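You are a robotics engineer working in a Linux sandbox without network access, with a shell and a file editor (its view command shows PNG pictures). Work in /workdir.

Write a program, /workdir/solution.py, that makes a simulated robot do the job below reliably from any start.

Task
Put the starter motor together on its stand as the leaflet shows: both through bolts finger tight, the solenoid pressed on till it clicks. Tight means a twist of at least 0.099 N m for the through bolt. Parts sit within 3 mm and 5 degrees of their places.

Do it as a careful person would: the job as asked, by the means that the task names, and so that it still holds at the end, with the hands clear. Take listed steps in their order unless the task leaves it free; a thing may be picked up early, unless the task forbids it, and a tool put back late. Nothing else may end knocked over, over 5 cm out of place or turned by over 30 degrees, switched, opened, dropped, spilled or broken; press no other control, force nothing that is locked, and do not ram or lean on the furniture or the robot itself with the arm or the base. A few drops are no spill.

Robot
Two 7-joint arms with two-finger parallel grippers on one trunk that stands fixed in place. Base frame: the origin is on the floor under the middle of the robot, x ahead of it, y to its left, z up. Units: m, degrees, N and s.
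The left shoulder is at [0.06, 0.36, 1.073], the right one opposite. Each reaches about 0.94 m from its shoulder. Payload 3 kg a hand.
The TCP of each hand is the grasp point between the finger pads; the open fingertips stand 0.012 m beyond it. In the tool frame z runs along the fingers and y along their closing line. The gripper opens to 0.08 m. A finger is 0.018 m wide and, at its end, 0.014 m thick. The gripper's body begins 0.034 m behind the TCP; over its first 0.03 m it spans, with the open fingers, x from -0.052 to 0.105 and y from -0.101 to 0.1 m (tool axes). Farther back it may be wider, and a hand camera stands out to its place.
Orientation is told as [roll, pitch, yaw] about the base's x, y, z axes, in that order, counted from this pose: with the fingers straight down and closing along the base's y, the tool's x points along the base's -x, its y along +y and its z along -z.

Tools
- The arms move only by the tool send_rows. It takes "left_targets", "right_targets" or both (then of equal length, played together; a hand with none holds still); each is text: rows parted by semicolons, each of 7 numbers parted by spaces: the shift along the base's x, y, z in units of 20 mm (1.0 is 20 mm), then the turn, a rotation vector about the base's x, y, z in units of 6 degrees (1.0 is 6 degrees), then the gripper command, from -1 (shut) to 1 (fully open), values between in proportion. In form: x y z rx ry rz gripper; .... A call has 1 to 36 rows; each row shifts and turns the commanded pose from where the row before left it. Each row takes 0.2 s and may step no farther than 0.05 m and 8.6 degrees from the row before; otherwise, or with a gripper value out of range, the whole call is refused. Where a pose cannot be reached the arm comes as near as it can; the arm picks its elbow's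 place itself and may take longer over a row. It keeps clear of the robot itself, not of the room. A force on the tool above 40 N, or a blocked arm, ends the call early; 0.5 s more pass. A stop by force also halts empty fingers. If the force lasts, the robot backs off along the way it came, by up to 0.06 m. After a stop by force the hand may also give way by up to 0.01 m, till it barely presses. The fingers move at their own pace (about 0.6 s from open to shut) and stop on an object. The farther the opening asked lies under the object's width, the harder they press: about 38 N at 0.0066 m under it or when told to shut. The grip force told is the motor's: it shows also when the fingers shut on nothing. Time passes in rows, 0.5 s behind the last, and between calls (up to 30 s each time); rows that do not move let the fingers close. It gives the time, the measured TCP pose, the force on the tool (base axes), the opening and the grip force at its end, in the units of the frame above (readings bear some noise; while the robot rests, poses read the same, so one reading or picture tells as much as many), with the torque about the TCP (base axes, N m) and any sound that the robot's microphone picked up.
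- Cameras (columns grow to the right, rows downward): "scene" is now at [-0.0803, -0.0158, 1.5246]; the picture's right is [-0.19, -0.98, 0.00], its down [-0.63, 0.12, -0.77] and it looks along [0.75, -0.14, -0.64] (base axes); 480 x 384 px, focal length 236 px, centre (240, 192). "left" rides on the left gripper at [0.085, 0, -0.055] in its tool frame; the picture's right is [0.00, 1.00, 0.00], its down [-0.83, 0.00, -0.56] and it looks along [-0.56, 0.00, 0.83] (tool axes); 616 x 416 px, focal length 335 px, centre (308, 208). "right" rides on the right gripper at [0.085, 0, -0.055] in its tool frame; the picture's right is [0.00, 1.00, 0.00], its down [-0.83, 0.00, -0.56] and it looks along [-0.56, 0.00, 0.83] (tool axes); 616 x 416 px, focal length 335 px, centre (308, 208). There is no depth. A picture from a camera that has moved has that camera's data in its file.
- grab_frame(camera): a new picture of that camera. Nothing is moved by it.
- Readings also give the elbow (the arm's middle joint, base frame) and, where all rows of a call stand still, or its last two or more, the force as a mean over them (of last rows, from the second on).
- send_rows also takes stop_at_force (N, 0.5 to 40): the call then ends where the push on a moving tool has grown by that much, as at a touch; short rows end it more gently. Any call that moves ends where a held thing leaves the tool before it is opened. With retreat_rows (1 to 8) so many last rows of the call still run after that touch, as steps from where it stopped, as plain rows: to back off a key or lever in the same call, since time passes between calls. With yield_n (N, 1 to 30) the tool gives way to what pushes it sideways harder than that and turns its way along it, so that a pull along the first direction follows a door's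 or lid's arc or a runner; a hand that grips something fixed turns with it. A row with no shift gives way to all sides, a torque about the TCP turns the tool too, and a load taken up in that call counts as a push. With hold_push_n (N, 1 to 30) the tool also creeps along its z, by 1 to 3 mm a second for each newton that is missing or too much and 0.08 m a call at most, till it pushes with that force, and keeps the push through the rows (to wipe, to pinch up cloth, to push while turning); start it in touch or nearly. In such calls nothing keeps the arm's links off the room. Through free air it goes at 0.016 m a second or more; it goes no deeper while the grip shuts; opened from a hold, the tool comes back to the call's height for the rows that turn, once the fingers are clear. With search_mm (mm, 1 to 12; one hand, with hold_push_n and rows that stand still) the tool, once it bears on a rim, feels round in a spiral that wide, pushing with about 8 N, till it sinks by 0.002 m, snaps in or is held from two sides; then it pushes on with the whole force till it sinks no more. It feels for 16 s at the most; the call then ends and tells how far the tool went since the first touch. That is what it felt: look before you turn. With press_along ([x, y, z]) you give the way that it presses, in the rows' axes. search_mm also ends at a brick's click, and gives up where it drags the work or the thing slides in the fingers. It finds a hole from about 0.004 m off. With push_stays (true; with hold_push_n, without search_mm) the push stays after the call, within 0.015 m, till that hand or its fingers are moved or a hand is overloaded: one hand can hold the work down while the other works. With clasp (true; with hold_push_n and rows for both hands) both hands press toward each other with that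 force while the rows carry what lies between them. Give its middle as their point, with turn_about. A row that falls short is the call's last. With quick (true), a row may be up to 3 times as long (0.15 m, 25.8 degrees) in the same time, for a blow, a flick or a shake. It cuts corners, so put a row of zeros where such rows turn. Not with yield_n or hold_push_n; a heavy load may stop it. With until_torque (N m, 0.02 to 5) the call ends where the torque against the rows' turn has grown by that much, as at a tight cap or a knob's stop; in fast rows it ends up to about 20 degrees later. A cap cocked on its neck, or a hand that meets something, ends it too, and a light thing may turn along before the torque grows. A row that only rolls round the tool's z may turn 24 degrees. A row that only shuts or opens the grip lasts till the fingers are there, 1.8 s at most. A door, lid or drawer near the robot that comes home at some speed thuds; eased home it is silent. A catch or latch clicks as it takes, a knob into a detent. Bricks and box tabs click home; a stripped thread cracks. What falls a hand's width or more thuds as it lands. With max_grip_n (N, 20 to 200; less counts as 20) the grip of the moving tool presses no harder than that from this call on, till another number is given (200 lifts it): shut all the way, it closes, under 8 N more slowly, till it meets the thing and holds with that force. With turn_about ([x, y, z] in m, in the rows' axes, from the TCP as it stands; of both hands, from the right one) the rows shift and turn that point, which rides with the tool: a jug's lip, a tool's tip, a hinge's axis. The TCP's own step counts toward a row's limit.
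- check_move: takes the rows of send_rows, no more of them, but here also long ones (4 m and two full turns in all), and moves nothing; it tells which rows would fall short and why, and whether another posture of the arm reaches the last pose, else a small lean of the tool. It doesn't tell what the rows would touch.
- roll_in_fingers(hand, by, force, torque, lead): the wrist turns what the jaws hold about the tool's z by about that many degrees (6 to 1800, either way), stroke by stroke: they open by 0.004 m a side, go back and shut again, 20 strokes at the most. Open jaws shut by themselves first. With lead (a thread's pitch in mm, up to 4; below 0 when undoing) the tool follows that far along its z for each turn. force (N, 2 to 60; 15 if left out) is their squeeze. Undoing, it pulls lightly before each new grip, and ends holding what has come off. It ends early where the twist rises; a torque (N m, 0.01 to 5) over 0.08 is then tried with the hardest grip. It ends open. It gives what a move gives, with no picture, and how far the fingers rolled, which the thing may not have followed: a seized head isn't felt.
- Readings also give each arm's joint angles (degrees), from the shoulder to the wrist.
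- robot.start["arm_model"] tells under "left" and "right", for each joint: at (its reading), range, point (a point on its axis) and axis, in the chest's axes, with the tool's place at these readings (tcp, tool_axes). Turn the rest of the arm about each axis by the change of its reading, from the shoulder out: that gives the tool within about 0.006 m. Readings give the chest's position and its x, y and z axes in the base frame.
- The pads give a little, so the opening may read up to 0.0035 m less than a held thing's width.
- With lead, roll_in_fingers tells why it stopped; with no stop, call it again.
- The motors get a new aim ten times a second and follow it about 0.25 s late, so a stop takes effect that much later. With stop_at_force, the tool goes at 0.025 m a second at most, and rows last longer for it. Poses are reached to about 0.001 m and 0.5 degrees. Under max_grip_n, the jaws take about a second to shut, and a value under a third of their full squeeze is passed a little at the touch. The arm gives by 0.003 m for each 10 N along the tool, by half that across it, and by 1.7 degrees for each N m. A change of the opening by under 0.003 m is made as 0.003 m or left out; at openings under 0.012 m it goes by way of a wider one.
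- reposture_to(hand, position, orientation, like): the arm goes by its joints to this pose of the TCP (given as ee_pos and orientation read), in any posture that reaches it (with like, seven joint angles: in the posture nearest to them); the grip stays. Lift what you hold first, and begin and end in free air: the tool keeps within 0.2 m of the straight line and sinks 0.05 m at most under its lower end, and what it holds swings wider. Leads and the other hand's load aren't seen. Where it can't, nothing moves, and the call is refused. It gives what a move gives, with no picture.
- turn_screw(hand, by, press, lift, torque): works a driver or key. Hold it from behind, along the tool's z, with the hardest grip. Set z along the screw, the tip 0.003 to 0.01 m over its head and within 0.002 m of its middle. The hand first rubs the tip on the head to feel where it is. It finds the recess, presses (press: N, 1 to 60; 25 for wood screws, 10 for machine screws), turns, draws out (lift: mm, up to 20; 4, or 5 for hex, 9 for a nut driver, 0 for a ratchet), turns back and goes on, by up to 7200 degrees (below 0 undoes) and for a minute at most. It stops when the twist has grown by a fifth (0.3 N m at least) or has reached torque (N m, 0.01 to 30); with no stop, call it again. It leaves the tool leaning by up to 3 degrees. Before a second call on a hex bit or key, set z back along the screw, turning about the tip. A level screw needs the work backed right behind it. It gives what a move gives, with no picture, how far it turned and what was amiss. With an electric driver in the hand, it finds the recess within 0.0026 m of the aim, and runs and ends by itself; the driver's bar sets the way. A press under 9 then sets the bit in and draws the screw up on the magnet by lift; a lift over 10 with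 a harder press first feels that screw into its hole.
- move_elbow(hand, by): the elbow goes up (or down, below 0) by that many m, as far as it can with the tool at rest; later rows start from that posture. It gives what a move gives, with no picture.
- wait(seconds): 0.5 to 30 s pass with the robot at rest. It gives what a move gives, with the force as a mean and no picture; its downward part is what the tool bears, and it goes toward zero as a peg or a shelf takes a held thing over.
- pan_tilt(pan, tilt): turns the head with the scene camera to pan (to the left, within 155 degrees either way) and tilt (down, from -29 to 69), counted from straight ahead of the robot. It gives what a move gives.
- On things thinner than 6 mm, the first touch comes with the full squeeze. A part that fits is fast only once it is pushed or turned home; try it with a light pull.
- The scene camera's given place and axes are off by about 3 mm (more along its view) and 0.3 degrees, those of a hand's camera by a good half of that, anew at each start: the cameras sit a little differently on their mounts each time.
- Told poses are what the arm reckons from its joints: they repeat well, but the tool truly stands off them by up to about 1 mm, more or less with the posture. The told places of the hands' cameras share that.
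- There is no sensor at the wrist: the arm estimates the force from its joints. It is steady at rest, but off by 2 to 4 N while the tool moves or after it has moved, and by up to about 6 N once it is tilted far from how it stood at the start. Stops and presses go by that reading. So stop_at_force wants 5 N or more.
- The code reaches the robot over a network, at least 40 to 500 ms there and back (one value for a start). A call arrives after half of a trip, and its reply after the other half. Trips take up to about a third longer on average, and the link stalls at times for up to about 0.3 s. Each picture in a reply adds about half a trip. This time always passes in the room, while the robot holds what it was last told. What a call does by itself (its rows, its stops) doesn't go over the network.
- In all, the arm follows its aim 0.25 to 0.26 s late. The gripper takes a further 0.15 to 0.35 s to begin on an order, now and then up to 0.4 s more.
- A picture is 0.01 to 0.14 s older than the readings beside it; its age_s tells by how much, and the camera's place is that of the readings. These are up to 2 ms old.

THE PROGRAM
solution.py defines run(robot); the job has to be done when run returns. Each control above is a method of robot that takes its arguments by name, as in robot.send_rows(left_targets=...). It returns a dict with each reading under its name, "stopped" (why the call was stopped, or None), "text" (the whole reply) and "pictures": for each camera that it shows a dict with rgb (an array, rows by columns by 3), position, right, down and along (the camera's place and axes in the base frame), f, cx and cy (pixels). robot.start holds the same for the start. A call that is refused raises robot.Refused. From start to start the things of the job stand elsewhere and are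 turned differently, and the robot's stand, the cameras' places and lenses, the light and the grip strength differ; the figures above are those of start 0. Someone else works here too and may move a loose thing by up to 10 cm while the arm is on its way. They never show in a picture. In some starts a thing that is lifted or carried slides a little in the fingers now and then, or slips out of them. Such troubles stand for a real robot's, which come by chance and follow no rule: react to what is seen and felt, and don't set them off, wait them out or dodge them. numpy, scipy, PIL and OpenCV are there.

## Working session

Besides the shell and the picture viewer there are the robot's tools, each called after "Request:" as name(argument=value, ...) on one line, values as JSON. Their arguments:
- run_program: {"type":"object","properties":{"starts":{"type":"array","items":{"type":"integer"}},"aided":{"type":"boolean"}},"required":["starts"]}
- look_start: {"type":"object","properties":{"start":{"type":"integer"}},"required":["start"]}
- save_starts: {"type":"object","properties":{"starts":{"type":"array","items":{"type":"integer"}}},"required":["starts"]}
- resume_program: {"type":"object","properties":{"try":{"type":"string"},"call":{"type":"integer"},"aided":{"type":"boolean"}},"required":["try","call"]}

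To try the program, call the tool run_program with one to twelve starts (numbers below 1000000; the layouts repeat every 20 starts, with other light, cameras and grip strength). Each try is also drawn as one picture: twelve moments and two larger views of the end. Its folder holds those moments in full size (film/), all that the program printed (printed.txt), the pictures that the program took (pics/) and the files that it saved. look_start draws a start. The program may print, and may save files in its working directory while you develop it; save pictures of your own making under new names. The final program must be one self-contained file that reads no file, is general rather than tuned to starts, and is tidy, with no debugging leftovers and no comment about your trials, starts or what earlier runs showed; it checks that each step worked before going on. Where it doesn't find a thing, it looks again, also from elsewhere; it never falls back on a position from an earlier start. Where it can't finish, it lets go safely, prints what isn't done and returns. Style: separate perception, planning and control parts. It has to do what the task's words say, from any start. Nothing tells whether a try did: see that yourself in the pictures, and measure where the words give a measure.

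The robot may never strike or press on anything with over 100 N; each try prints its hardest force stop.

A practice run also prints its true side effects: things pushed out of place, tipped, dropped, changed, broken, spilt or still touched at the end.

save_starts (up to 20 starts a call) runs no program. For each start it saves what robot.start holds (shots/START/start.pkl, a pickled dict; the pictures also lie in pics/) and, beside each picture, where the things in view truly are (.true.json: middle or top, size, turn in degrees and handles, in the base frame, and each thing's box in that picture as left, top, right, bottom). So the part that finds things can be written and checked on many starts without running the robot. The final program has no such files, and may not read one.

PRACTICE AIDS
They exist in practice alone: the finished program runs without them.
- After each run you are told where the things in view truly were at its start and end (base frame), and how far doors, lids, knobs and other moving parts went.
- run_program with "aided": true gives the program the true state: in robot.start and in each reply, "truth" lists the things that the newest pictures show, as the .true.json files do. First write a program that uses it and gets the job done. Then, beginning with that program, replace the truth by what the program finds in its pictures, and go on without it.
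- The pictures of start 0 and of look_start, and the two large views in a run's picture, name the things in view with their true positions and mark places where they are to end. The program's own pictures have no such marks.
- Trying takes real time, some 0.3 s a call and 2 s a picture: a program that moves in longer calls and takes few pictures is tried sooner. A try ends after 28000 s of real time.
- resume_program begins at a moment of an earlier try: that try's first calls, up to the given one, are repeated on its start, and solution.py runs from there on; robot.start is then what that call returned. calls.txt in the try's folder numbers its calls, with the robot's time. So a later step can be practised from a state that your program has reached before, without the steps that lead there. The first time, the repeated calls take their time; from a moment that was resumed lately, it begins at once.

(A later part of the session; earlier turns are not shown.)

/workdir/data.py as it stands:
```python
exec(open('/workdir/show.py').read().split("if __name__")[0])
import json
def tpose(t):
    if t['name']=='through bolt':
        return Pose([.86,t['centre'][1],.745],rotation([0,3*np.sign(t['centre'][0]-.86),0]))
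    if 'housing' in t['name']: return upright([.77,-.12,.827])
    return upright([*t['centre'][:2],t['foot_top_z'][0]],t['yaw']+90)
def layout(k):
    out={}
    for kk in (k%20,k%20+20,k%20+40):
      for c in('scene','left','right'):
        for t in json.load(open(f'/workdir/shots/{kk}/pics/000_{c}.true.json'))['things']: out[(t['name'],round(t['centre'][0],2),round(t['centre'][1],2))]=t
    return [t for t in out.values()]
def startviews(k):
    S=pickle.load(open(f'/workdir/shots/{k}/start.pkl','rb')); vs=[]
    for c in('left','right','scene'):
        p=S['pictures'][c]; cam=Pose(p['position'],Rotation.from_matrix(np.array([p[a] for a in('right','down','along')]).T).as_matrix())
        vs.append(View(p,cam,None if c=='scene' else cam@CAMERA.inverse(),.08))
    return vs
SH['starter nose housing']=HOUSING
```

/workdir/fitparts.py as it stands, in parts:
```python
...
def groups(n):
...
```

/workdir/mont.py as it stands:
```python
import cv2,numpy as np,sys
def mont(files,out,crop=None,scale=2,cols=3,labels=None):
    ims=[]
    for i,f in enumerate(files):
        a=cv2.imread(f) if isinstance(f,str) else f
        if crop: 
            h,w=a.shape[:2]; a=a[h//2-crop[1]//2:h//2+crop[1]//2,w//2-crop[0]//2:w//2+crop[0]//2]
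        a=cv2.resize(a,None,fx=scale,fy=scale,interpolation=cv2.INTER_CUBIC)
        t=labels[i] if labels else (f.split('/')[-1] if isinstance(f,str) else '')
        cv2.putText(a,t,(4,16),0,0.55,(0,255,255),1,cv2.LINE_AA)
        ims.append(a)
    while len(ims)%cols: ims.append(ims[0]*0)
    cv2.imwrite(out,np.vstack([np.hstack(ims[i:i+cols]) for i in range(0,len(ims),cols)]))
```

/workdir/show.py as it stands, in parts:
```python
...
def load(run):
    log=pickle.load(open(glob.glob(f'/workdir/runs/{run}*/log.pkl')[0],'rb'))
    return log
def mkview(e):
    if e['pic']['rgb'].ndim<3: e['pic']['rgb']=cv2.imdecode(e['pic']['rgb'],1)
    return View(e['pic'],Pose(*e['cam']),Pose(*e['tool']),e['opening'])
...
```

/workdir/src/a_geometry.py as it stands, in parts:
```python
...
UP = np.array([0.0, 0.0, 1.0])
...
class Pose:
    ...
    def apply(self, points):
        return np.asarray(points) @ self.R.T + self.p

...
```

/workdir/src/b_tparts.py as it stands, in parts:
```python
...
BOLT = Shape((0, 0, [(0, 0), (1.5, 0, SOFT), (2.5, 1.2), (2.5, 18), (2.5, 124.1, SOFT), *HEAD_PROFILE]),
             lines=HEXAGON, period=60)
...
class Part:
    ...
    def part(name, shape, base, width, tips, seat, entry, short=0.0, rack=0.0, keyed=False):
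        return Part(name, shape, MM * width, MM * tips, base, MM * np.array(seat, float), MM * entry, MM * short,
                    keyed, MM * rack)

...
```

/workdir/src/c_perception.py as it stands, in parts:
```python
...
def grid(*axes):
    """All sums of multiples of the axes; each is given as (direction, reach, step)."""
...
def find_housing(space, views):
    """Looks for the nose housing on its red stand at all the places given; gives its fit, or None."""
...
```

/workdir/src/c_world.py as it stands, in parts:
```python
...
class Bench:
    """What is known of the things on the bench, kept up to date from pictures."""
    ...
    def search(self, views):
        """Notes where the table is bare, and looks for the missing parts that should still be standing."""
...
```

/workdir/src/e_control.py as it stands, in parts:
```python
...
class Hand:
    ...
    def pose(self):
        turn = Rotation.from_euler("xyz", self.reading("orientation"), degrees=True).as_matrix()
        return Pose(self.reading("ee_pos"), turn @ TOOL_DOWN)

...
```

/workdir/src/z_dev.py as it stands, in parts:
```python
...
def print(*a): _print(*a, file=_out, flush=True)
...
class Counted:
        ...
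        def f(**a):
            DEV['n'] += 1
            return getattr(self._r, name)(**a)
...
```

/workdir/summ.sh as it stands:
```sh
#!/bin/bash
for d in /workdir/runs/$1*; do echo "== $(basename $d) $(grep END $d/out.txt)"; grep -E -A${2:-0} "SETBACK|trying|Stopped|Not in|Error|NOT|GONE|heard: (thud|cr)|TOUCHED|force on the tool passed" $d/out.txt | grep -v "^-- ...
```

```bash
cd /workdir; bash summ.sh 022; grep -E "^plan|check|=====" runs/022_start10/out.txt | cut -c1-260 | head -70
```

```text
== 022_start10 END real 1240 calls 500 views 142
pinion drive: it slipped out of the fingers; trying again.
SETBACK at call 84 [('left', array([ 500.4,  450.1, 1049.5]), 0.0799), ('right', array([645.5,  -8.9, 835.4]), 0.0)]
planet carrier: it slipped out of the fingers; trying again.
SETBACK at call 161 [('left', array([ 500.4,  450.7, 1049.9]), 0.0799), ('right', array([ 686.3, -191. ,  865.5]), 0.0)]
planet carrier: the fingers met something on their way in; trying again.
SETBACK at call 222 [('left', array([786.4,  21.2, 812.2]), 0.0601), ('right', array([ 500. , -448.8, 1050.7]), 0.0799)]
Stopped: the planet carrier could not be put in.
== 022_start14 END real 920 calls 383 views 114
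== 022_start3 END real 1257 calls 466 views 138
brush holder: it is not turned as in the leaflet; trying again.
SETBACK at call 294 [('left', array([ 739.8, -123.6,  986.1]), 0.08), ('right', array([ 499.6, -450.3, 1049.9]), 0.0795)]
== 022_start8 END real 1326 calls 583 views 182
planet carrier: it slipped out of the fingers; trying again.
SETBACK at call 84 [('left', array([855.4,  52.6, 843.8]), 0.0045), ('right', array([ 500.4, -450.4, 1050.2]), 0.08)]
planet gear: the jaws did not close on it; trying again.
SETBACK at call 164 [('left', array([ 499.7,  449.7, 1050.5]), 0.0797), ('right', array([ 616.5, -144. ,  808.9]), 0.031)]
planet gear: it does not go into its seat; trying again.
SETBACK at call 242 [('left', array([ 760.1, -105.1,  915.3]), 0.015), ('right', array([ 499.5, -450.1, 1050.4]), 0.08)]
gear cover: it slipped out of the fingers; trying again.
SETBACK at call 303 [('left', array([731.2, 159.3, 799.4]), 0.0), ('right', array([ 500.2, -450. , 1050.3]), 0.08)]
brush holder: it is not turned as in the leaflet; trying again.
SETBACK at call 420 [('left', array([ 500.5,  450.3, 1049.8]), 0.0797), ('right', array([ 765.6, -128. ,  992.9]), 0.0797)]
===== pinion drive 15.8
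   check right every row is in reach
plan pinion drive tilt 0 right pick [577.7  50.8 792.9] [ 0.  0. -1.] swing -1 w 26.0 place [ 770.7 -119.5  845.9] [ 0.  0. -1.] swing 26 cost 48   real 281
===== pinion drive 238.8
   check right every row is in reach
plan pinion drive tilt 0 right pick [626.5   8.6 791.6] [ 0.  0. -1.] swing -3 w 26.0 place [ 770.7 -119.5  845.9] [ 0.  0. -1.] swing 26 cost 51   real 377
===== ring gear 339.4
   check right every row is in reach
plan ring gear tilt 0 right pick [672.6  31.4 764.6] [ 0.  0. -1.] swing 20 w 60.0 place [ 770.5 -120.8  849.7] [ 0.  0. -1.] swing -4 cost 35   real 411
===== planet carrier 369.0
   check right every row is in reach
plan planet gear tilt 0 right pick [ 680.1 -169.9  764.2] [ 0.46 -0.19 -0.87] swing 140 w 17.0 place [ 758.  -383.5  764.2] [ 0.07  0.5  -0.87] swing -96 cost 297 ASIDE  real 451
planet carrier: it slipped out of the fingers; trying again.
===== planet carrier 394.8
   check left every row is in reach
plan planet gear tilt 0 left pick [653.6 -42.7 761.3] [ 0.  0. -1.] swing 12 w 17.0 place [638.   35.3 760.3] [ 0.  0. -1.] swing -1 cost 12 ASIDE  real 532
===== planet carrier 488.1
   check left every row is in reach
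plan brush holder tilt 0 left pick [786.1  21.7 763.3] [ 0.05 -0.2  -0.98] swing -50 w 46.0 place [638.  179.3 762.4] [ 0.05 -0.2  -0.98] swing -58 cost 47 ASIDE  real 570
planet carrier: the fingers met something on their way in; trying again.
===== planet carrier 513.4
   check right every row is in reach
plan field yoke tilt 0 right pick [ 781.8 -270.6  807. ] [ 0.  0. -1.] swing -37 w 60.0 place [ 746.  -480.7  806.3] [ 0.  0. -1.] swing 2 cost 14 ASIDE  real 692
===== planet carrier 635.7
   check left every row is in reach
plan planet gear tilt 89 left pick [ 610.4 -123.1  756.8] [ 0.21 -0.14 -0.97] swing 7 w 17.6 place [636.1 131.8 757.1] [ 0.25 -0.07 -0.97] swing 7 cost 86 ASIDE  real 746
===== planet carrier 694.5
   check right every row is in reach
plan planet gear tilt 0 right pick [ 628.7 -220.   763.8] [ 0.35 -0.14 -0.93] swing -36 w 17.0 place [ 758.  -336.7  762.8] [ 0.37 -0.05 -0.93] swing -9 cost 68 ASIDE  real 802
===== planet carrier 743.1
   check right every row is in reach
plan solenoid tilt 0 right pick [ 671.1 -271.2  795. ] [ 0. -0. -1.] swing -1 w 42.0 place [ 614.  -240.7  794.3] [ 0.  0. -1.] swing -5 cost 0 ASIDE  real 849
===== planet carrier 792.1
   check right every row is in reach
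plan solenoid tilt 0 right pick [ 614.6 -241.4  793.9] [ 0.  0. -1.] swing 3 w 42.0 place [ 614.  -240.7  794.3] [ 0.  0. -1.] swing 3 cost 0 ASIDE  real 908
===== planet carrier 844.4
   check right every row is in reach
plan solenoid tilt 0 right pick [ 614.  -241.2  793.9] [ 0.  0. -1.] swing 3 w 42.0 place [ 614.  -240.7  794.3] [ 0.  0. -1.] swing 3 cost 0 ASIDE  real 966
===== planet carrier 896.8
   check right every row is in reach
plan solenoid tilt 0 right pick [ 614.3 -240.7  793.9] [ 0.  0. -1.] swing 3 w 42.0 place [ 614.  -240.7  794.3] [ 0.  0. -1.] swing 3 cost 0 ASIDE  real 1022
===== planet carrier 949.6
   check right every row is in reach
plan solenoid tilt 0 right pick [ 614.2 -240.8  793.7] [ 0.  0. -1.] swing 3 w 42.0 place [ 614.  -240.7  794.3] [ 0.  0. -1.] swing 3 cost 0 ASIDE  real 1077
===== planet carrier 1001.4
   check right every row is in reach
plan solenoid tilt 0 right pick [ 615.  -240.6  794.1] [ 0.  0. -1.] swing 3 w 42.0 place [ 614.  -240.7  794.3] [ 0.  0. -1.] swing 3 cost 0 ASIDE  real 1134
===== planet carrier 1054.5
   check right every row is in reach
plan solenoid tilt 0 right pick [ 614.7 -240.5  793.9] [ 0.  0. -1.] swing 3 w 42.0 place [ 614.  -240.7  794.3] [ 0.  0. -1.] swing 3 cost 0 ASIDE  real 1190
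```

```bash
cd /workdir; grep -vE "^glide" runs/022_start10/out.txt | cut -c1-230 | sed -n 1,130p
```

```text
  found nose housing (array([ 770.7, -119.5,  828.4]), 0.0, 0.73)
SNAP at call 8 real 36
===== pinion drive 15.8
  found end cover (array([ 638.5, -397.7,  741.1]), 34.5, 0.77)
  found gear cover (array([768.5, 144.6, 741.4]), 0.0, 0.74)
  found ring gear (array([672.6,  31.4, 741.6]), 0.0, 0.84)
  found field yoke (array([ 781.8, -270.6,  741. ]), 0.0, 0.84)
  found brush holder (array([786.1,  21.7, 741.2]), 17.7, 0.85)
  found armature (array([859.5, 141.7, 746.2]), 0.0, 0.67)
  found solenoid (array([ 671.1, -271.2,  741. ]), -9.5, 0.85)
  found pinion drive (array([577.7,  50.8, 741.4]), -0.0, 0.83)
  found planet gear (array([ 680.1, -169.9,  741.4]), 0.0, 0.82)
  found planet gear (array([653.6, -42.7, 741.3]), -0.0, 0.72)
  found planet gear (array([ 628.7, -220. ,  741.3]), -0.0, 0.69)
  found planet carrier None
  found solenoid plunger (array([ 861.7, -304.6,  746.3]), 0.0, 0.66)
  found through bolt (array([ 860.8, -415.1,  746.5]), 1.7, 0.85)
  found through bolt (array([ 861.9, -360.2,  746.6]), 2.7, 0.84)
  found planet carrier None
   likely planet carrier [array([862.5, 164.5, 773.1]), array([842.3, 167.5, 773.2]), array([ 844.4, -437.4,  773.8]), array([508.6, 132.3, 787.2]), array([516.7, 118.4, 772.4]), array([ 856.4, -402.2,  755.9]), array([862.6, 134.
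  fit 16 close 0.13 tilt 89 planet carrier moved [0. 0. 0.] [0. 0. 0.] sup 0.33/222 at [849.4  91.6 755.8] yaw -46.6
  fit 19 close 0.15 tilt 150 planet carrier moved [0. 0. 0.] [0. 0. 0.] sup 0.39/202 at [824.4 142.1 814.2] yaw 49.4
  fit 22 close 0.12 tilt 148 planet carrier moved [0. 0. 0.] [0. 0. 0.] sup 0.21/396 at [ 836.3 -395.3  820.5] yaw -87.8
  fit 25 close 0.11 tilt 162 planet carrier moved [0. 0. 0.] [0. 0. 0.] sup 0.12/512 at [478.8  92.  830.2] yaw 142.8
   check right every row is in reach
plan pinion drive tilt 0 right pick [577.7  50.8 792.9] [ 0.  0. -1.] swing -1 w 26.0 place [ 770.7 -119.5  845.9] [ 0.  0. -1.] swing 26 cost 48   real 281
  fit 29 hover pinion drive moved [-0.2 -1.7 -0.3] [0. 0. 0.] sup 0.72/389 at [577.5  49.1 741.1] yaw -0.0
grip [ 0.1  0.3 -0. ] 26.0 0.0253 29.2 [-0.4 -0.8  0.7]
   TEXT ['stopped in row 7 (right hand): the held thing left the tool; the commanded pose is now the measured one']
pinion drive: it slipped out of the fingers; trying again.
SETBACK at call 84 [('left', array([ 500.4,  450.1, 1049.5]), 0.0799), ('right', array([645.5,  -8.9, 835.4]), 0.0)]
  TRUTH pinion drive [0.625, 0.008, 0.763] [0.74, 0.786] yaw -78.0 tilt 0
===== pinion drive 238.8
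  found pinion drive None
  found planet carrier (array([ 938. , -115.5,  746.3]), -55.8, 0.49)
   likely pinion drive [array([625.6,   9.6, 764.3]), array([ 756.4, -135.4,  798. ]), array([ 854.6, -129.9,  883.2]), array([773.8, -81.1, 961.9]), array([852.1,  43.6, 758.8])]
  fit 36 close 0.55 tilt 1 pinion drive moved [0. 0. 0.] [0. 0. 0.] sup 0.78/915 at [626.5   8.6 740.1] yaw -47.3
   check right every row is in reach
plan pinion drive tilt 0 right pick [626.5   8.6 791.6] [ 0.  0. -1.] swing -3 w 26.0 place [ 770.7 -119.5  845.9] [ 0.  0. -1.] swing 26 cost 51   real 377
  fit 40 hover pinion drive moved [-0.7 -1.4  0.4] [ 0. -0. -0.] sup 0.71/391 at [625.8   7.2 740.5] yaw -47.3
grip [-0.2  0.3 -0.4] 26.0 0.0255 28.8 [ 0.4 -0.8  1.5]
   slid? 0.75 0.76 [ 0.   0.1 -0.2] [ 0.6 -0.7 -0. ]
  fit 41 held pinion drive moved [-0.3  0.2  0.1] [-0.1  0.2  0. ] sup 0.75/408 at [ 770.  -119.8  852.6] yaw -32.1
  fit 41 base nose housing moved [-0.1 -1.3 -0.6] [ 0.  -0.   0.1] sup 0.83/1226 at [ 770.5 -120.8  827.7] yaw 0.2
   slid? 0.71 0.74 [ 0.   0.  -0.1] [ 0.4 -0.5  0. ]
  fit 42 held pinion drive moved [-0.1  0.   0.1] [ 0.1  0.1 -0. ] sup 0.71/409 at [ 770.3 -121.3  835.6] yaw -32.1
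down False [-0.5 -0.6  0.3] [ 1.8 -1.8  1.9] 0.0255
  TRUTH pinion drive [0.77, -0.121, 0.816] [0.793, 0.839] yaw -63.0 tilt 0
  fit 43 seated colour 0.72 pinion drive moved [ 0.  -0.6 -0.2] [ 0.2 -0.1 -0. ] sup 0.73/233 at [ 770.6 -121.3  779.5] yaw -32.1
  TRUTH pinion drive [0.771, -0.12, 0.801] [0.778, 0.824] yaw -64.0 tilt 0
SNAP at call 130 real 409
===== ring gear 339.4
   check right every row is in reach
plan ring gear tilt 0 right pick [672.6  31.4 764.6] [ 0.  0. -1.] swing 20 w 60.0 place [ 770.5 -120.8  849.7] [ 0.  0. -1.] swing -4 cost 35   real 411
  fit 45 hover ring gear moved [ 0.3 -0.5 -0.5] [ 0. -0. -0.] sup 0.87/364 at [672.9  30.9 741.1] yaw 0.0
grip [ 0.  -0.5 -0.7] 60.0 0.0594 28.8 [ 0.1 -2.2  1. ]
   slid? 0.7 0.7 [ 0.  0. -0.] [ 0. -0.  0.]
  fit 46 held ring gear moved [-0.  -0.4 -0.8] [-0.2 -0.   0. ] sup 0.70/382 at [ 771.4 -120.4  871.3] yaw -37.2
  fit 46 base nose housing moved [ 0.3  0.  -0.4] [-0.  -0.1 -0.2] sup 0.83/1106 at [ 770.7 -120.7  827.3] yaw 0.0
   slid? 0.77 0.77 [-0. -0.  0.] [-0.  0. -0.]
  fit 47 held ring gear moved [ 0.  0. -0.] [ 0.1  0.  -0. ] sup 0.77/382 at [ 771.3 -120.8  835.5] yaw -37.2
down True [0.1 0.1 0.2] [ 0.9 -0.2  1.5] 0.0594
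  TRUTH ring gear [0.771, -0.12, 0.838] [0.826, 0.851] yaw -124.0 tilt 0
  fit 48 seated colour 0.66 ring gear moved [0.3 0.3 0.6] [ 0.1 -0.1 -0. ] sup 0.82/365 at [ 771.1 -120.4  826.9] yaw -37.2
  TRUTH ring gear [0.771, -0.12, 0.838] [0.826, 0.851] yaw -124.0 tilt 0
SNAP at call 149 real 448
===== planet carrier 369.0
   check right every row is in reach
plan planet gear tilt 0 right pick [ 680.1 -169.9  764.2] [ 0.46 -0.19 -0.87] swing 140 w 17.0 place [ 758.  -383.5  764.2] [ 0.07  0.5  -0.87] swing -96 cost 297 ASIDE  real 451
  fit 50 hover planet gear moved [-0.4 -1.2  0. ] [ 0. -0. -0.] sup 0.63/84 at [ 679.8 -171.1  741.4] yaw 0.0
grip [-0.3  0.4 -0.1] 17.0 0.0153 28.7 [-2.2 -1.6  3. ]
   TEXT ['stopped in row 10 (right hand): the held thing left the tool; the commanded pose is now the measured one']
planet carrier: it slipped out of the fingers; trying again.
SETBACK at call 161 [('left', array([ 500.4,  450.7, 1049.9]), 0.0799), ('right', array([ 686.3, -191. ,  865.5]), 0.0)]
  TRUTH planet carrier [0.86, 0.06, 0.79] [0.745, 0.836] yaw -90.0 tilt 0
===== planet carrier 394.8
  found planet gear None
   likely planet gear [array([ 612.2, -123.9,  749.4]), array([526.4, 167.4, 781.8]), array([524.2, 174.1, 751.3]), array([820.4, -83.1, 900. ])]
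  fit 57 close 0.59 tilt 91 planet gear moved [0. 0. 0.] [0. 0. 0.] sup 0.73/226 at [ 617.4 -127.8  749. ] yaw -101.0
   check left every row is in reach
plan planet gear tilt 0 left pick [653.6 -42.7 761.3] [ 0.  0. -1.] swing 12 w 17.0 place [638.   35.3 760.3] [ 0.  0. -1.] swing -1 cost 12 ASIDE  real 532
  fit 61 hover planet gear moved [-0.9  1.1 -0. ] [ 0. -0.  0.] sup 0.63/104 at [652.7 -41.6 741.3] yaw -0.0
grip [-0.2  0.2 -1. ] 17.0 0.0153 29.4 [ 1.  -0.3 -0.5]
put down [ 0.2 -0.2 -0.2] [ 0.9 -0.4  0.7]
  fit 62 close 0.57 tilt 2 planet gear moved [0. 0. 0.] [0. 0. 0.] sup 0.64/209 at [639.3  34.9 740.4] yaw 142.2
===== planet carrier 488.1
   check left every row is in reach
plan brush holder tilt 0 left pick [786.1  21.7 763.3] [ 0.05 -0.2  -0.98] swing -50 w 46.0 place [638.  179.3 762.4] [ 0.05 -0.2  -0.98] swing -58 cost 47 ASIDE  real 570
  fit 67 yaw brush holder moved [ 0.1  0.7 -1.3] [0.  0.  4.2] sup 0.83/948 at [786.2  22.4 739.9] yaw 21.9
  fit 68 hover brush holder moved [ 0.1 -0.5 -0.2] [-0.  0. -0.] sup 0.79/557 at [786.2  21.8 739.7] yaw 21.9
grip [ 1.7 -0.7 40.2] 46.0 0.0601 0.1 [1.5 0.2 1.5]
planet carrier: the fingers met something on their way in; trying again.
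SETBACK at call 222 [('left', array([786.4,  21.2, 812.2]), 0.0601), ('right', array([ 500. , -448.8, 1050.7]), 0.0799)]
  TRUTH planet carrier [0.86, 0.06, 0.79] [0.745, 0.836] yaw -90.0 tilt 0
===== planet carrier 513.4
  found brush holder None
   likely brush holder [array([786.3,  21.5, 748.2]), array([771.5,  30. , 761.5]), array([ 852.1, -411.6,  759.7]), array([841.4, 140.9, 768.8]), array([861.8, 143. , 747.4]), array([ 866.1, -416.4,  746.1]), array([774.7,   9.7,
  fit 75 close 0.59 tilt 0 brush holder moved [0. 0. 0.] [0. 0. 0.] sup 0.82/1180 at [786.   22.5 739.7] yaw 110.9
   check right every row is in reach
plan field yoke tilt 0 right pick [ 781.8 -270.6  807. ] [ 0.  0. -1.] swing -37 w 60.0 place [ 746.  -480.7  806.3] [ 0.  0. -1.] swing 2 cost 14 ASIDE  real 692
  fit 79 hover field yoke moved [ 0.  -0.8 -1.2] [-0. -0. -0.] sup 0.76/395 at [ 781.8 -271.4  739.7] yaw 0.0
grip [ 0.3  0.1 -0.8] 60.0 0.0596 28.6 [-0.8  0.1  1.5]
put down [ 0.  -0.1 -1.2] [-0.6 -0.9 -1.4]
  fit 80 close 0.47 tilt 0 field yoke moved [0. 0. 0.] [0. 0. 0.] sup 0.71/920 at [ 745.7 -480.5  739.8] yaw -126.9
===== planet carrier 635.7
   check left every row is in reach
plan planet gear tilt 89 left pick [ 610.4 -123.1  756.8] [ 0.21 -0.14 -0.97] swing 7 w 17.6 place [636.1 131.8 757.1] [ 0.25 -0.07 -0.97] swing 7 cost 86 ASIDE  real 746
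  fit 84 hover planet gear moved [-0.1  1.5 -0. ] [0.  0.  0.2] sup 0.52/101 at [ 606.5 -119.1  748.7] yaw -146.5
grip [ 0.3  0.3 -0. ] 17.6 0.0155 29.7 [0.7 0.4 1.5]
put down [ 0.4 -0.8  2.6] [-0.2  1.3  1.4]
  fit 85 close 0.65 tilt 93 planet gear moved [0. 0. 0.] [0. 0. 0.] sup 0.72/238 at [644.9 129.  748.1] yaw -116.8
===== planet carrier 694.5
   check right every row is in reach
plan planet gear tilt 0 right pick [ 628.7 -220.   763.8] [ 0.35 -0.14 -0.93] swing -36 w 17.0 place [ 758.  -336.7  762.8] [ 0.37 -0.05 -0.93] swing -9 cost 68 ASIDE  real 802
  fit 89 hover planet gear moved [-1.2 -0.3 -0. ] [0. 0. 0.] sup 0.55/119 at [ 627.4 -220.3  741.3] yaw -0.0
grip [-0.1 -0.1 -1. ] 17.0 0.0153 28.9 [ 0.2 -1.3  3. ]
put down [ 0.4 -1.3 -0.3] [-0.8  0.1  1.1]
  fit 90 close 0.63 tilt 2 planet gear moved [0. 0. 0.] [0. 0. 0.] sup 0.63/203 at [ 759.3 -336.5  740.6] yaw 169.3
===== planet carrier 743.1
   check right every row is in reach
plan solenoid tilt 0 right pick [ 671.1 -271.2  795. ] [ 0. -0. -1.] swing -1 w 42.0 place [ 614.  -240.7  794.3] [ 0.  0. -1.] swing -5 cost 0 ASIDE  real 849
  fit 95 yaw solenoid moved [-0.8 -1.2 -1.2] [ 0.  -0.  -0.8] sup 0.68/756 at [ 670.3 -272.4  739.8] yaw -10.3
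  fit 96 hover solenoid moved [ 0.1 -0.1 -0.3] [ 0. -0. -0.] sup 0.70/455 at [ 670.4 -272.4  739.5] yaw -10.3
grip [ 0.4 -0.2 -0.7] 42.0 0.0435 29.4 [-1.7 -0.5  0.8]
put down [ 0.3 -0.9 -1.3] [-0.1 -1.8 -3.5]
  fit 97 close 0.64 tilt 0 solenoid moved [0. 0. 0.] [0. 0. 0.] sup 0.72/991 at [ 614.6 -241.4  739.9] yaw 169.0
===== planet carrier 792.1
   check right every row is in reach
plan solenoid tilt 0 right pick [ 614.6 -241.4  793.9] [ 0.  0. -1.] swing 3 w 42.0 place [ 614.  -240.7  794.3] [ 0.  0. -1.] swing 3 cost 0 ASIDE  real 908
  fit 102 yaw solenoid moved [-0.4 -0.2  0. ] [ 0.  -0.   1.3] sup 0.61/762 at [ 614.3 -241.5  739.9] yaw 170.3
```

```bash
cd /workdir; cat dev.py show.py t6.py; ls runs/022_start10/pics | head -30; ls runs
```

```text
import glob,pickle,sys
for f in sorted(glob.glob('/workdir/src/[a-e]_*.py')): exec(compile(open(f).read(),f,'exec'))
from mont import mont
def dev_note(*a): print(*a)
def loadlog(f):
    log,T=pickle.load(open(f,'rb')); M={}
    for side in('left','right'):
        r=[calibrate_mount(e['pic'],e['opening']) for e in log if e['side']==side]
        a=np.array([[*x[0]*1e3,x[1],x[2]] for x in r]); g=a[:,4]<0.3
        M[side]=(np.median(a[g,:3],0)*MM,np.median(a[g,3])); 
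        if '-v' in sys.argv: print(side,g.sum(),len(g),np.median(a[g],0).round(2),a[g].std(0).round(2))
    for e in log:
        tool=Pose(*e['tool']); e['view']=View(e['pic'],tool@mounted_camera(*M[e['side']]),tool,e['opening'])
    return log,T
def overlay(view,items,size=200,scale=3,centre=None,others=()):
    c=view.project(items[0][1].apply(items[0][0].middle)) if centre is None else centre
    M=np.array([[scale,0,-(c[0]-size/2)*scale],[0,scale,-(c[1]-size/2)*scale]])
    im=cv2.warpAffine((255*(view.rgb/255)**0.7).astype('u1')[...,::-1].copy(),M,(int(size*scale),)*2,flags=cv2.INTER_CUBIC)
    for sh,po in items:
        P,_=visible_edges(sh,po,view,others,spacing=4)
        for u in view.project(P)@M[:,:2].T+M[:,2]: cv2.circle(im,tuple((u*16).astype(int).tolist()),14,(0,255,0),-1,cv2.LINE_AA,4)
    return im[::-1,::-1].copy()
exec(open('/workdir/dev.py').read())
SH={p.name:p.shape for p in [leaflet()[0]]+leaflet()[1]}
def load(run):
    log=pickle.load(open(glob.glob(f'/workdir/runs/{run}*/log.pkl')[0],'rb'))
    return log
def mkview(e):
    if e['pic']['rgb'].ndim<3: e['pic']['rgb']=cv2.imdecode(e['pic']['rgb'],1)
    return View(e['pic'],Pose(*e['cam']),Pose(*e['tool']),e['opening'])
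def draw(e,scale=1.3,fits=True):
    v=mkview(e); im=cv2.resize((255*(v.rgb/255)**0.8).astype('u1')[...,::-1].copy(),None,fx=scale,fy=scale,interpolation=cv2.INTER_CUBIC)
    for f in e['fits'] if fits else ():
        P,_=visible_edges(SH[f['name']],Pose(*f['pose']),v,(),spacing=5)
        for u in (v.project(P)+.5)*scale-.5: cv2.circle(im,tuple((u*16).astype(int).tolist()),12,(0,255,0),-1,cv2.LINE_AA,4)
    return im[::-1,::-1].copy()
if __name__=='__main__':
    log=load(sys.argv[1]); ids=[int(a) for a in sys.argv[2].split(',')]; sc=float(sys.argv[3]) if len(sys.argv)>3 else 1.2
    w=int(sys.argv[4]) if len(sys.argv)>4 else 616
    ims=[draw(log[i],sc,'-n' not in sys.argv) for i in ids]; ims=[a[:,int((616-w)/2*sc):int((616-w)/2*sc)+int(w*sc)] for a in ims]
    mont(ims,'v/a.png',None,1,min(len(ids),max(1,int(1600/(w*sc)))),[str(i) for i in ids])
exec(open('data.py').read())
import time
def dev_mm(v): return (np.asarray(v)*1e3).round(1)
def dev_note(*a): 
    if '-v' in sys.argv: print(*a)
for k in sys.argv[1:]:
    if k=='-v': continue
    log=load(k); vs=[mkview(log[i]) for i in (0,3,7)]
    t0=time.time()
    f=find_housing(grid(([1,0,0],.22,.012),([0,1,0],.45,.012),(UP,.1,.02))+[.7,-.1,.82],vs)
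    print(k,'%.1fs'%(time.time()-t0),f and (dev_mm(f.pose.p),round(f.pose.yaw,1),round(f.support,2)))
000_left.json
000_left.png
000_right.json
000_right.png
000_scene.json
000_scene.png
004_left.json
004_left.png
008_right.json
008_right.png
010_right.json
010_right.png
014_left.json
014_left.png
017_left.json
017_left.png
022_right.json
022_right.png
025_right.json
025_right.png
027_right.json
027_right.png
030_right.json
030_right.png
036_left.json
036_left.png
038_left.json
038_left.png
041_left.json
041_left.png
002_start1
003_start0
004_start0
005_start0
006_start0
009_start3
010_start1
010_start8
011_start1
012_start0
013_start1
014_start1
015_start1
016_start2
016_start3
016_start4
016_start5
016_start6
016_start7
017_start2
017_start3
017_start4
018_start10
018_start11
018_start12
018_start13
018_start14
018_start15
018_start3
018_start5
018_start6
018_start7
018_start8
018_start9
019_start0
020_start21
020_start27
020_start35
020_start36
020_start37
020_start38
021_start0
022_start10
022_start14
022_start3
022_start8
```

```bash
cd /workdir; cat > t13.py <<'EOF'
exec(open('show.py').read().split("if __name__")[0])
def dev_mm(v): return (np.asarray(v)*1e3).round(1)
def dev_found(part, fit): print('  found', part.name, fit and (dev_mm(fit.pose.p), round(fit.pose.yaw, 1), round(fit.support, 2)))
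def dev_cand(part,fit,score,merit):
    if part.name==sys.argv[2]: print('      cand',dev_mm(fit.pose.p),'sup %.2f score %.2f merit %.2f'%(fit.support,score,merit))
def dev_fit(*a): pass
log=load(sys.argv[1])
vs=[mkview(e) for e in log[:9]]
b=Bench(); b.housing.pose=find_housing(grid(([1,0,0],.22,.012),([0,1,0],.45,.012),(UP,.1,.02))+[.7,-.1,.82],vs[:3]).pose
b.search(vs[3:9])
EOF
python3 t13.py 022_start10 "planet carrier"; python3 show.py 022_start10 3,4,5,6 1.2
```

```text
  found end cover (array([ 638.5, -397.7,  741.1]), 34.5, 0.77)
  found gear cover (array([768.5, 144.6, 741.4]), 0.0, 0.74)
  found ring gear (array([672.6,  31.4, 741.6]), 0.0, 0.84)
  found field yoke (array([ 781.8, -270.6,  741. ]), 0.0, 0.84)
  found brush holder (array([786.1,  21.7, 741.2]), 17.7, 0.85)
  found armature (array([859.5, 141.7, 746.2]), 0.0, 0.67)
  found solenoid (array([ 671.1, -271.2,  741. ]), -9.5, 0.85)
  found pinion drive (array([577.7,  50.8, 741.4]), -0.0, 0.83)
  found planet gear (array([ 680.1, -169.9,  741.4]), 0.0, 0.82)
  found planet gear (array([653.6, -42.7, 741.3]), -0.0, 0.72)
  found planet gear (array([ 628.7, -220. ,  741.3]), -0.0, 0.69)
      cand [911.  -21.1 746.4] sup 0.38 score 0.53 merit 0.25
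      cand [900.6 172.  746.3] sup 0.33 score 0.49 merit 0.23
      cand [ 930.6 -106.1  746.4] sup 0.39 score 0.48 merit 0.27
      cand [907.9 -35.  746.3] sup 0.45 score 0.47 merit 0.27
      cand [927.    5.5 746.4] sup 0.33 score 0.47 merit 0.22
      cand [920.9 108.8 746.3] sup 0.36 score 0.47 merit 0.25
      cand [865.4  61.1 746.4] sup 0.31 score 0.47 merit 0.22
      cand [944.7 -91.3 746.4] sup 0.37 score 0.47 merit 0.25
      cand [ 941.4 -115.5  746.4] sup 0.39 score 0.46 merit 0.27
      cand [938.7 183.8 746.4] sup 0.25 score 0.46 merit 0.17
  found planet carrier None
  found solenoid plunger (array([ 861.7, -304.6,  746.3]), 0.0, 0.66)
  found through bolt (array([ 860.8, -415.1,  746.5]), 1.7, 0.85)
  found through bolt (array([ 861.9, -360.2,  746.6]), 2.7, 0.84)
```

View /workdir/v/a.png

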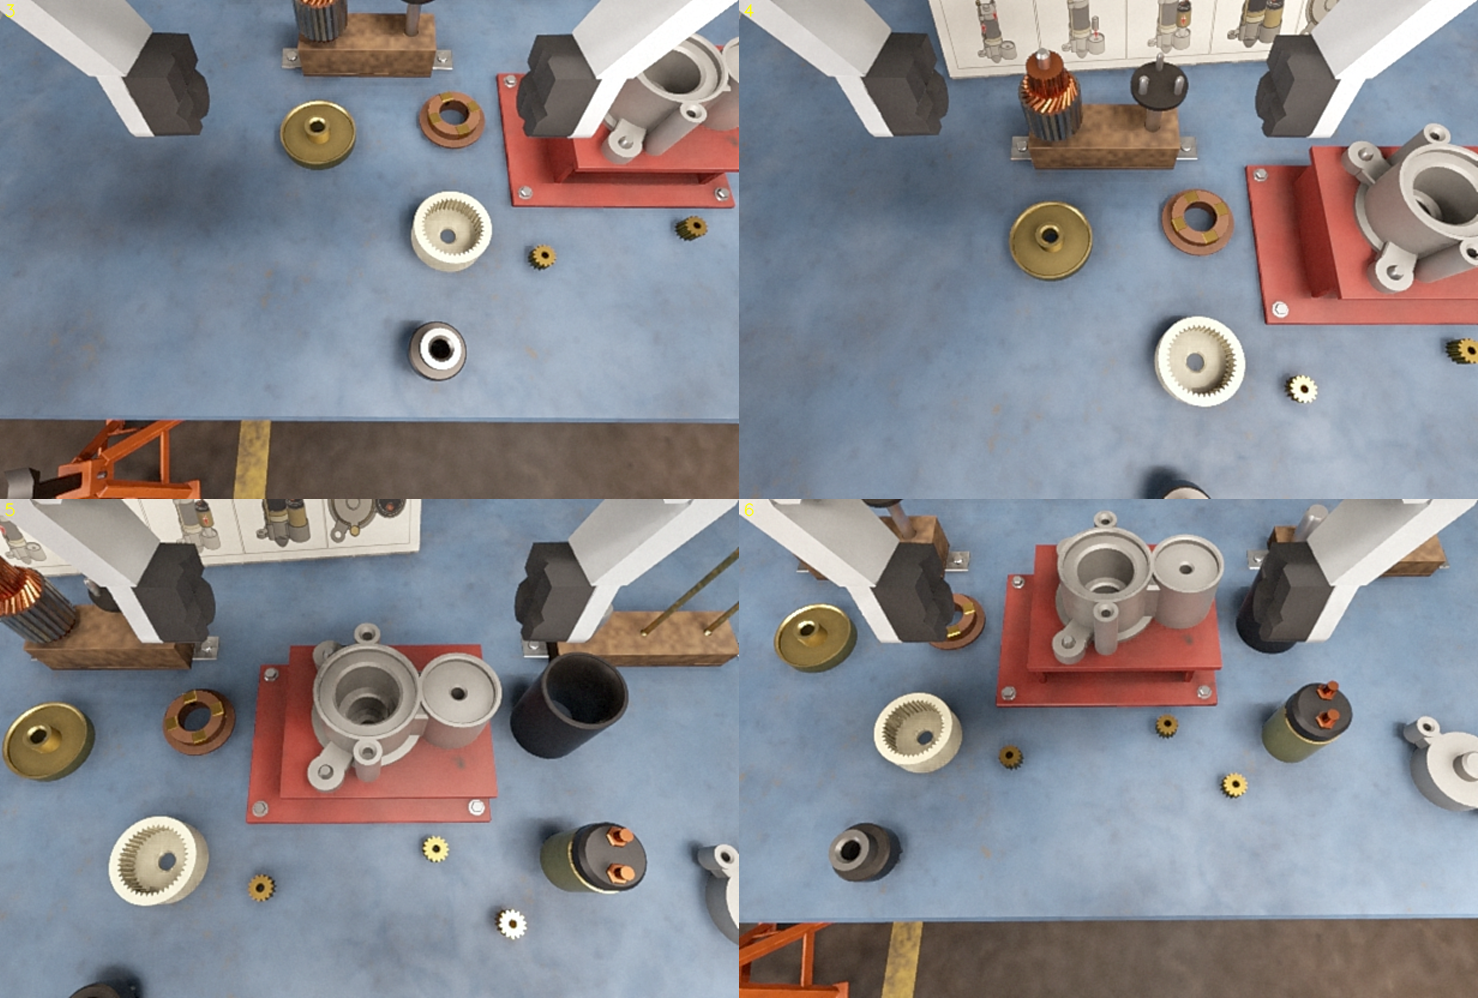

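```bash
cd /workdir; cat t4.py both.sh; cat data.py; python3 - <<'EOF'
import pickle,glob
for d in sorted(glob.glob('runs/0[12]*')):
    try: log=pickle.load(open(d+'/log.pkl','rb'))
    except Exception as e: continue
    if isinstance(log,tuple): continue
    print(d,len(log),[tuple((e['tool'][0]*100).round().astype(int).tolist()) for e in log[:10]], len(log[3].get('truth',[])) if len(log)>3 else '')
EOF
```

```text
exec(open('data.py').read())
import time
C=[]
def dev_cand(part,fit,score,merit): C.append((merit,fit,score))
def dev_note(*a): pass
for k in sys.argv[1:]:
    log=load(k); vs=[mkview(e) for e in log[:8]]; T=pickle.load(open(glob.glob(f'runs/{k}*/T.pkl')[0],'rb')); housing,parts=leaflet(); housing.pose=upright([.77,-.12,.827])
    placed=[(HOUSING,housing.pose)]
    area=grid(([1,0,0],.23,.004),([0,1,0],.47,.004))+[.71,-.12,.74]
    t0=time.time(); out=[]
    for p in sorted(parts,key=lambda p:(bool(p.rack) and p.shape is not ARMATURE,-p.shape.radius)):
        C.clear(); t1=time.time(); f=find_standing(p,area,vs,placed)
        tr=[tpose(t) for t in T if t['name']==p.name]
        mid=p.shape.middle if p.shape is not BOLT else UP*.13
        err=lambda f:min([np.linalg.norm(f.pose.apply(mid)-P.apply(mid)) for P in tr] or [9])*1e3
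        good=max([(m,f.support,s) for m,f,s in C if err(f)<6] or [(0,0,0)]); bad=max([(m,f.support,s) for m,f,s in C if err(f)>=6] or [(0,0,0)])
        out.append('%s%s %.2f/%.2f/%.2f>%.2f'%(p.name[:9],' e%.1f'%err(f) if f and err(f)<6 else ' MISS' if f is None else ' WRONG',*good,bad[0]))
        if f: placed.append((p.shape,f.pose))
    print(k,'%.0fs'%(time.time()-t0),' | '.join(out))
#!/bin/bash
export OMP_NUM_THREADS=1 OPENBLAS_NUM_THREADS=1; cd /workdir
python3 $1 $2 even > v/e.txt 2>&1 & python3 $1 $2 odd > v/o.txt 2>&1; wait; cat v/e.txt v/o.txt | sort -k2,3
exec(open('/workdir/show.py').read().split("if __name__")[0])
import json
def tpose(t):
    if t['name']=='through bolt':
        return Pose([.86,t['centre'][1],.745],rotation([0,3*np.sign(t['centre'][0]-.86),0]))
    if 'housing' in t['name']: return upright([.77,-.12,.827])
    return upright([*t['centre'][:2],t['foot_top_z'][0]],t['yaw']+90)
def layout(k):
    out={}
    for kk in (k%20,k%20+20,k%20+40):
      for c in('scene','left','right'):
        for t in json.load(open(f'/workdir/shots/{kk}/pics/000_{c}.true.json'))['things']: out[(t['name'],round(t['centre'][0],2),round(t['centre'][1],2))]=t
    return [t for t in out.values()]
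def startviews(k):
    S=pickle.load(open(f'/workdir/shots/{k}/start.pkl','rb')); vs=[]
    for c in('left','right','scene'):
        p=S['pictures'][c]; cam=Pose(p['position'],Rotation.from_matrix(np.array([p[a] for a in('right','down','along')]).T).as_matrix())
        vs.append(View(p,cam,None if c=='scene' else cam@CAMERA.inverse(),.08))
    return vs
SH['starter nose housing']=HOUSING
runs/012_start0 46 [(56, 12, 102), (56, -32, 102), (63, 4, 84), (77, -12, 90), (77, -12, 84), (77, -12, 89), (63, 13, 81), (77, -12, 89), (77, -12, 85), (77, -12, 90)] 16
runs/013_start1 66 [(56, 12, 102), (56, -32, 102), (60, 0, 84), (77, -12, 90), (77, -12, 84), (77, -12, 89), (62, 12, 81), (77, -12, 89), (77, -12, 85), (77, -12, 90)] 15
runs/014_start1 24 [(85, -36, 94), (81, -12, 111), (82, -12, 109), (82, -12, 96), (82, -12, 101), (81, -12, 97), (81, -12, 97), (81, -12, 97), (87, -41, 94), (82, -31, 98)] 16
runs/015_start1 33 [(85, -36, 94), (85, -36, 89), (81, -12, 111), (81, -12, 109), (81, -12, 97), (81, -12, 102), (81, -12, 96), (81, -12, 96), (81, -12, 96), (81, -12, 96)] 7
runs/016_start2 8 [(58, 14, 106), (62, 10, 98), (72, 10, 98), (58, -30, 106), (62, -34, 98), (72, -34, 98), (72, -12, 98), (62, -12, 98)] 16
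runs/016_start3 8 [(58, 14, 106), (62, 10, 98), (72, 10, 98), (58, -30, 106), (62, -34, 98), (72, -34, 98), (72, -12, 98), (62, -12, 98)] 16
runs/016_start4 8 [(58, 14, 106), (62, 10, 98), (72, 10, 98), (58, -30, 106), (62, -34, 98), (72, -34, 98), (72, -12, 98), (62, -12, 98)] 16
runs/016_start5 8 [(58, 14, 106), (62, 10, 98), (72, 10, 98), (58, -30, 106), (62, -34, 98), (72, -34, 98), (72, -12, 98), (62, -12, 98)] 16
runs/016_start6 8 [(58, 14, 106), (62, 10, 98), (72, 10, 98), (58, -30, 106), (62, -34, 98), (72, -34, 98), (72, -12, 98), (62, -12, 98)] 16
runs/016_start7 8 [(58, 14, 106), (62, 10, 98), (72, 10, 98), (58, -30, 106), (62, -34, 98), (72, -34, 98), (72, -12, 98), (62, -12, 98)] 16
runs/017_start2 103 [(60, 12, 106), (60, -10, 106), (60, -32, 106), (62, 10, 98), (72, 10, 98), (72, -12, 98), (62, -12, 98), (62, -34, 98), (72, -34, 98), (63, -4, 98)] 16
runs/017_start3 27 [(60, 12, 106), (60, -10, 106), (60, -32, 106), (62, 10, 98), (72, 10, 98), (72, -12, 98), (62, -12, 98), (62, -34, 98), (72, -34, 98), (63, -4, 98)] 16
runs/017_start4 100 [(60, 12, 106), (60, -10, 106), (60, -32, 106), (62, 10, 98), (72, 10, 98), (72, -12, 98), (62, -12, 98), (62, -34, 98), (72, -34, 98), (63, -3, 98)] 16
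runs/018_start10 130 [(60, 12, 106), (60, -10, 106), (60, -32, 106), (62, 10, 98), (72, 10, 98), (72, -12, 98), (62, -12, 98), (62, -34, 98), (72, -34, 98), (60, 30, 98)] 16
runs/018_start11 92 [(60, 12, 106), (60, -10, 106), (60, -32, 106), (62, 10, 98), (72, 10, 98), (72, -12, 98), (62, -12, 98), (62, -34, 98), (72, -34, 98), (63, -3, 98)] 16
runs/018_start12 130 [(60, 12, 106), (60, -10, 106), (60, -32, 106), (62, 10, 98), (72, 10, 98), (72, -12, 98), (62, -12, 98), (62, -34, 98), (72, -34, 98), (63, -10, 98)] 16
runs/018_start13 67 [(60, 12, 106), (60, -10, 106), (60, -32, 106), (62, 10, 98), (72, 10, 98), (72, -12, 98), (62, -12, 98), (62, -34, 98), (72, -34, 98), (63, -5, 98)] 16
runs/018_start14 92 [(60, 12, 106), (60, -10, 106), (60, -32, 106), (62, 10, 98), (72, 10, 98), (72, -12, 98), (62, -12, 98), (62, -34, 98), (72, -34, 98), (63, -3, 98)] 16
runs/018_start3 90 [(60, 12, 106), (60, -10, 106), (60, -32, 106), (62, 10, 98), (72, 10, 98), (72, -12, 98), (62, -12, 98), (62, -34, 98), (72, -34, 98), (63, -4, 98)] 16
runs/018_start5 93 [(60, 12, 106), (60, -10, 106), (60, -32, 106), (62, 10, 98), (72, 10, 98), (72, -12, 98), (62, -12, 98), (62, -34, 98), (72, -34, 98), (63, -5, 98)] 16
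runs/018_start6 104 [(60, 12, 106), (60, -10, 106), (60, -32, 106), (62, 10, 98), (72, 10, 98), (72, -12, 98), (62, -12, 98), (62, -34, 98), (72, -34, 98), (63, -6, 98)] 16
runs/018_start8 105 [(60, 12, 106), (60, -10, 106), (60, -32, 106), (62, 10, 98), (72, 10, 98), (72, -12, 98), (62, -12, 98), (62, -34, 98), (72, -34, 98), (63, -7, 98)] 16
runs/018_start9 60 [(60, 12, 106), (60, -10, 106), (60, -32, 106), (62, 10, 98), (72, 10, 98), (72, -12, 98), (62, -12, 98), (62, -34, 98), (72, -34, 98), (60, 30, 98)] 16
runs/019_start0 0 [] 
runs/020_start21 129 [(60, 12, 106), (60, -10, 106), (60, -32, 106), (62, 10, 98), (72, 10, 98), (72, -12, 98), (62, -12, 98), (62, -34, 98), (72, -34, 98), (60, 30, 98)] 16
runs/020_start27 111 [(60, 12, 106), (60, -10, 106), (60, -32, 106), (62, 10, 98), (72, 10, 98), (72, -12, 98), (62, -12, 98), (62, -34, 98), (72, -34, 98), (60, 30, 98)] 16
runs/020_start35 149 [(60, 12, 106), (60, -10, 106), (60, -32, 106), (62, 10, 98), (72, 10, 98), (72, -12, 98), (62, -12, 98), (62, -34, 98), (72, -34, 98), (74, 20, 81)] 16
runs/020_start36 141 [(60, 12, 106), (60, -10, 106), (60, -32, 106), (62, 10, 98), (72, 10, 98), (72, -12, 98), (62, -12, 98), (62, -34, 98), (72, -34, 98), (85, -36, 94)] 16
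runs/020_start37 122 [(60, 12, 106), (60, -10, 106), (60, -32, 106), (62, 10, 98), (72, 10, 98), (72, -12, 98), (62, -12, 98), (62, -34, 98), (72, -34, 98), (59, 1, 84)] 16
runs/020_start38 144 [(60, 12, 106), (60, -10, 106), (60, -32, 106), (62, 10, 98), (72, 10, 98), (72, -12, 98), (62, -12, 98), (62, -34, 98), (72, -34, 98), (60, 30, 98)] 16
runs/021_start0 0 [] 
runs/022_start10 142 [(60, 12, 106), (60, -10, 106), (60, -32, 106), (62, 10, 98), (72, 10, 98), (72, -12, 98), (62, -12, 98), (62, -34, 98), (72, -34, 98), (60, 30, 98)] 16
runs/022_start14 114 [(60, 12, 106), (60, -10, 106), (60, -32, 106), (62, 10, 98), (72, 10, 98), (72, -12, 98), (62, -12, 98), (62, -34, 98), (72, -34, 98), (60, 30, 98)] 16
runs/022_start3 138 [(60, 12, 106), (60, -10, 106), (60, -32, 106), (62, 10, 98), (72, 10, 98), (72, -12, 98), (62, -12, 98), (62, -34, 98), (72, -34, 98), (63, -4, 98)] 16
runs/022_start8 182 [(60, 12, 106), (60, -10, 106), (60, -32, 106), (62, 10, 98), (72, 10, 98), (72, -12, 98), (62, -12, 98), (62, -34, 98), (72, -34, 98), (63, -8, 98)] 16
```

```bash
cd /workdir; cat > t13.py <<'EOF'
exec(open('data.py').read())
import time
def dev_mm(v): return (np.asarray(v)*1e3).round(1)
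C=[]
def dev_cand(part,fit,score,merit): C.append((merit,fit,score))
def dev_fit(*a): pass
def dev_note(*a): pass
def dev_found(p, f):
    tr=[tpose(t) for t in T if t['name']==p.name]
    mid=p.shape.middle if p.shape is not BOLT else UP*.13
    err=lambda f:min([np.linalg.norm(f.pose.apply(mid)-P.apply(mid)) for P in tr] or [9])*1e3
    good=max([(m,f.support,s,i) for i,(m,f,s) in enumerate(C) if err(f)<7] or [(0,0,0,-1)]); bad=max([(m,f.support,s) for m,f,s in C if err(f)>=7] or [(0,0,0)])
    print(tag,'%-17s'%p.name,'e%.1f'%err(f) if f and err(f)<7 else 'MISS' if f is None else 'WRONG','good %.2f sup %.2f sc %.2f #%d'%good,'bad %.2f sup %.2f sc %.2f'%bad,flush=True); C.clear()
runs=[d for d in sorted(glob.glob('runs/0[12]*')) if d.split('/')[1][:3] in ('017','018','020','022')]
runs=runs[sys.argv[2]=='odd'::2] if sys.argv[2] in('odd','even') else [r for r in runs if sys.argv[2] in r]
for d in runs:
    tag=d.split('/')[1]; log=pickle.load(open(d+'/log.pkl','rb')); T=log[3]['truth']
    vs=[mkview(e) for e in log[:9]]; del log
    b=Bench(); b.housing.pose=find_housing(grid(([1,0,0],.22,.012),([0,1,0],.45,.012),(UP,.1,.02))+[.7,-.1,.82],vs[:3]).pose
    b.search(vs[3:9])
EOF
time ./both.sh t13.py x > v/s1.txt; grep -cE "e[0-9]" v/s1.txt; grep -E "MISS|WRONG|rror" v/s1.txt; python3 - <<'EOF'
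import re,collections
D=collections.defaultdict(list)
for l in open('/workdir/v/s1.txt'):
    m=re.match(r'\S+ (.{17}) (\S+) good (\S+) sup (\S+) sc (\S+) #(\S+) bad (\S+) sup (\S+) sc (\S+)',l)
    if m: D[m[1]].append([float(x) for x in m.groups()[2:]])
import numpy as np
for k,v in D.items():
    v=np.array(v); g=v[v[:,0]>0]; print(k,len(v),'good merit min %.2f sup min %.2f sc min %.2f rank max %d'%(g[:,0].min(),g[:,1].min(),g[:,2].min(),g[:,3].max()),'| bad merit max %.2f sup max %.2f sc max %.2f'%tuple(v[:,4:].max(0)))
EOF
```

```text
234
FileNotFoundError: [Errno 2] No such file or directory: 'runs/018_start15/log.pkl'
017_start3 planet carrier    WRONG good 0.32 sup 0.44 sc 0.51 #1 bad 0.35 sup 0.51 sc 0.52
018_start10 planet carrier    WRONG good 0.26 sup 0.37 sc 0.47 #4 bad 0.29 sup 0.42 sc 0.46
018_start14 planet carrier    MISS good 0.26 sup 0.36 sc 0.50 #1 bad 0.27 sup 0.40 sc 0.46
018_start3 planet carrier    WRONG good 0.32 sup 0.45 sc 0.51 #1 bad 0.39 sup 0.68 sc 0.48
020_start21 planet carrier    WRONG good 0.00 sup 0.00 sc 0.00 #-1 bad 0.28 sup 0.50 sc 0.51
022_start10 planet carrier    MISS good 0.22 sup 0.31 sc 0.47 #6 bad 0.27 sup 0.45 sc 0.47
armature          16 good merit min 0.39 sup min 0.61 sc min 0.46 rank max 7 | bad merit max 0.30 sup max 0.52 sc max 0.48
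brush holder      16 good merit min 0.51 sup min 0.76 sc min 0.47 rank max 7 | bad merit max 0.26 sup max 0.40 sc max 0.54
end cover         16 good merit min 0.48 sup min 0.67 sc min 0.52 rank max 0 | bad merit max 0.25 sup max 0.50 sc max 0.37
field yoke        16 good merit min 0.38 sup min 0.57 sc min 0.48 rank max 0 | bad merit max 0.20 sup max 0.40 sc max 0.35
gear cover        16 good merit min 0.42 sup min 0.57 sc min 0.30 rank max 0 | bad merit max 0.12 sup max 0.27 sc max 0.41
pinion drive      16 good merit min 0.41 sup min 0.64 sc min 0.52 rank max 0 | bad merit max 0.23 sup max 0.40 sc max 0.47
planet carrier    16 good merit min 0.22 sup min 0.31 sc min 0.47 rank max 7 | bad merit max 0.39 sup max 0.71 sc max 0.52
planet gear       48 good merit min 0.33 sup min 0.54 sc min 0.31 rank max 3 | bad merit max 0.27 sup max 0.50 sc max 0.39
ring gear         16 good merit min 0.37 sup min 0.56 sc min 0.45 rank max 1 | bad merit max 0.25 sup max 0.44 sc max 0.47
solenoid          16 good merit min 0.47 sup min 0.70 sc min 0.46 rank max 0 | bad merit max 0.20 sup max 0.37 sc max 0.42
solenoid plunger  16 good merit min 0.34 sup min 0.55 sc min 0.47 rank max 8 | bad merit max 0.41 sup max 0.86 sc max 0.61
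through bolt      32 good merit min 0.44 sup min 0.67 sc min 0.45 rank max 2 | bad merit max 0.50 sup max 0.95 sc max 0.45
real	6m8.544s
user	7m59.445s
sys	0m2.466s
```

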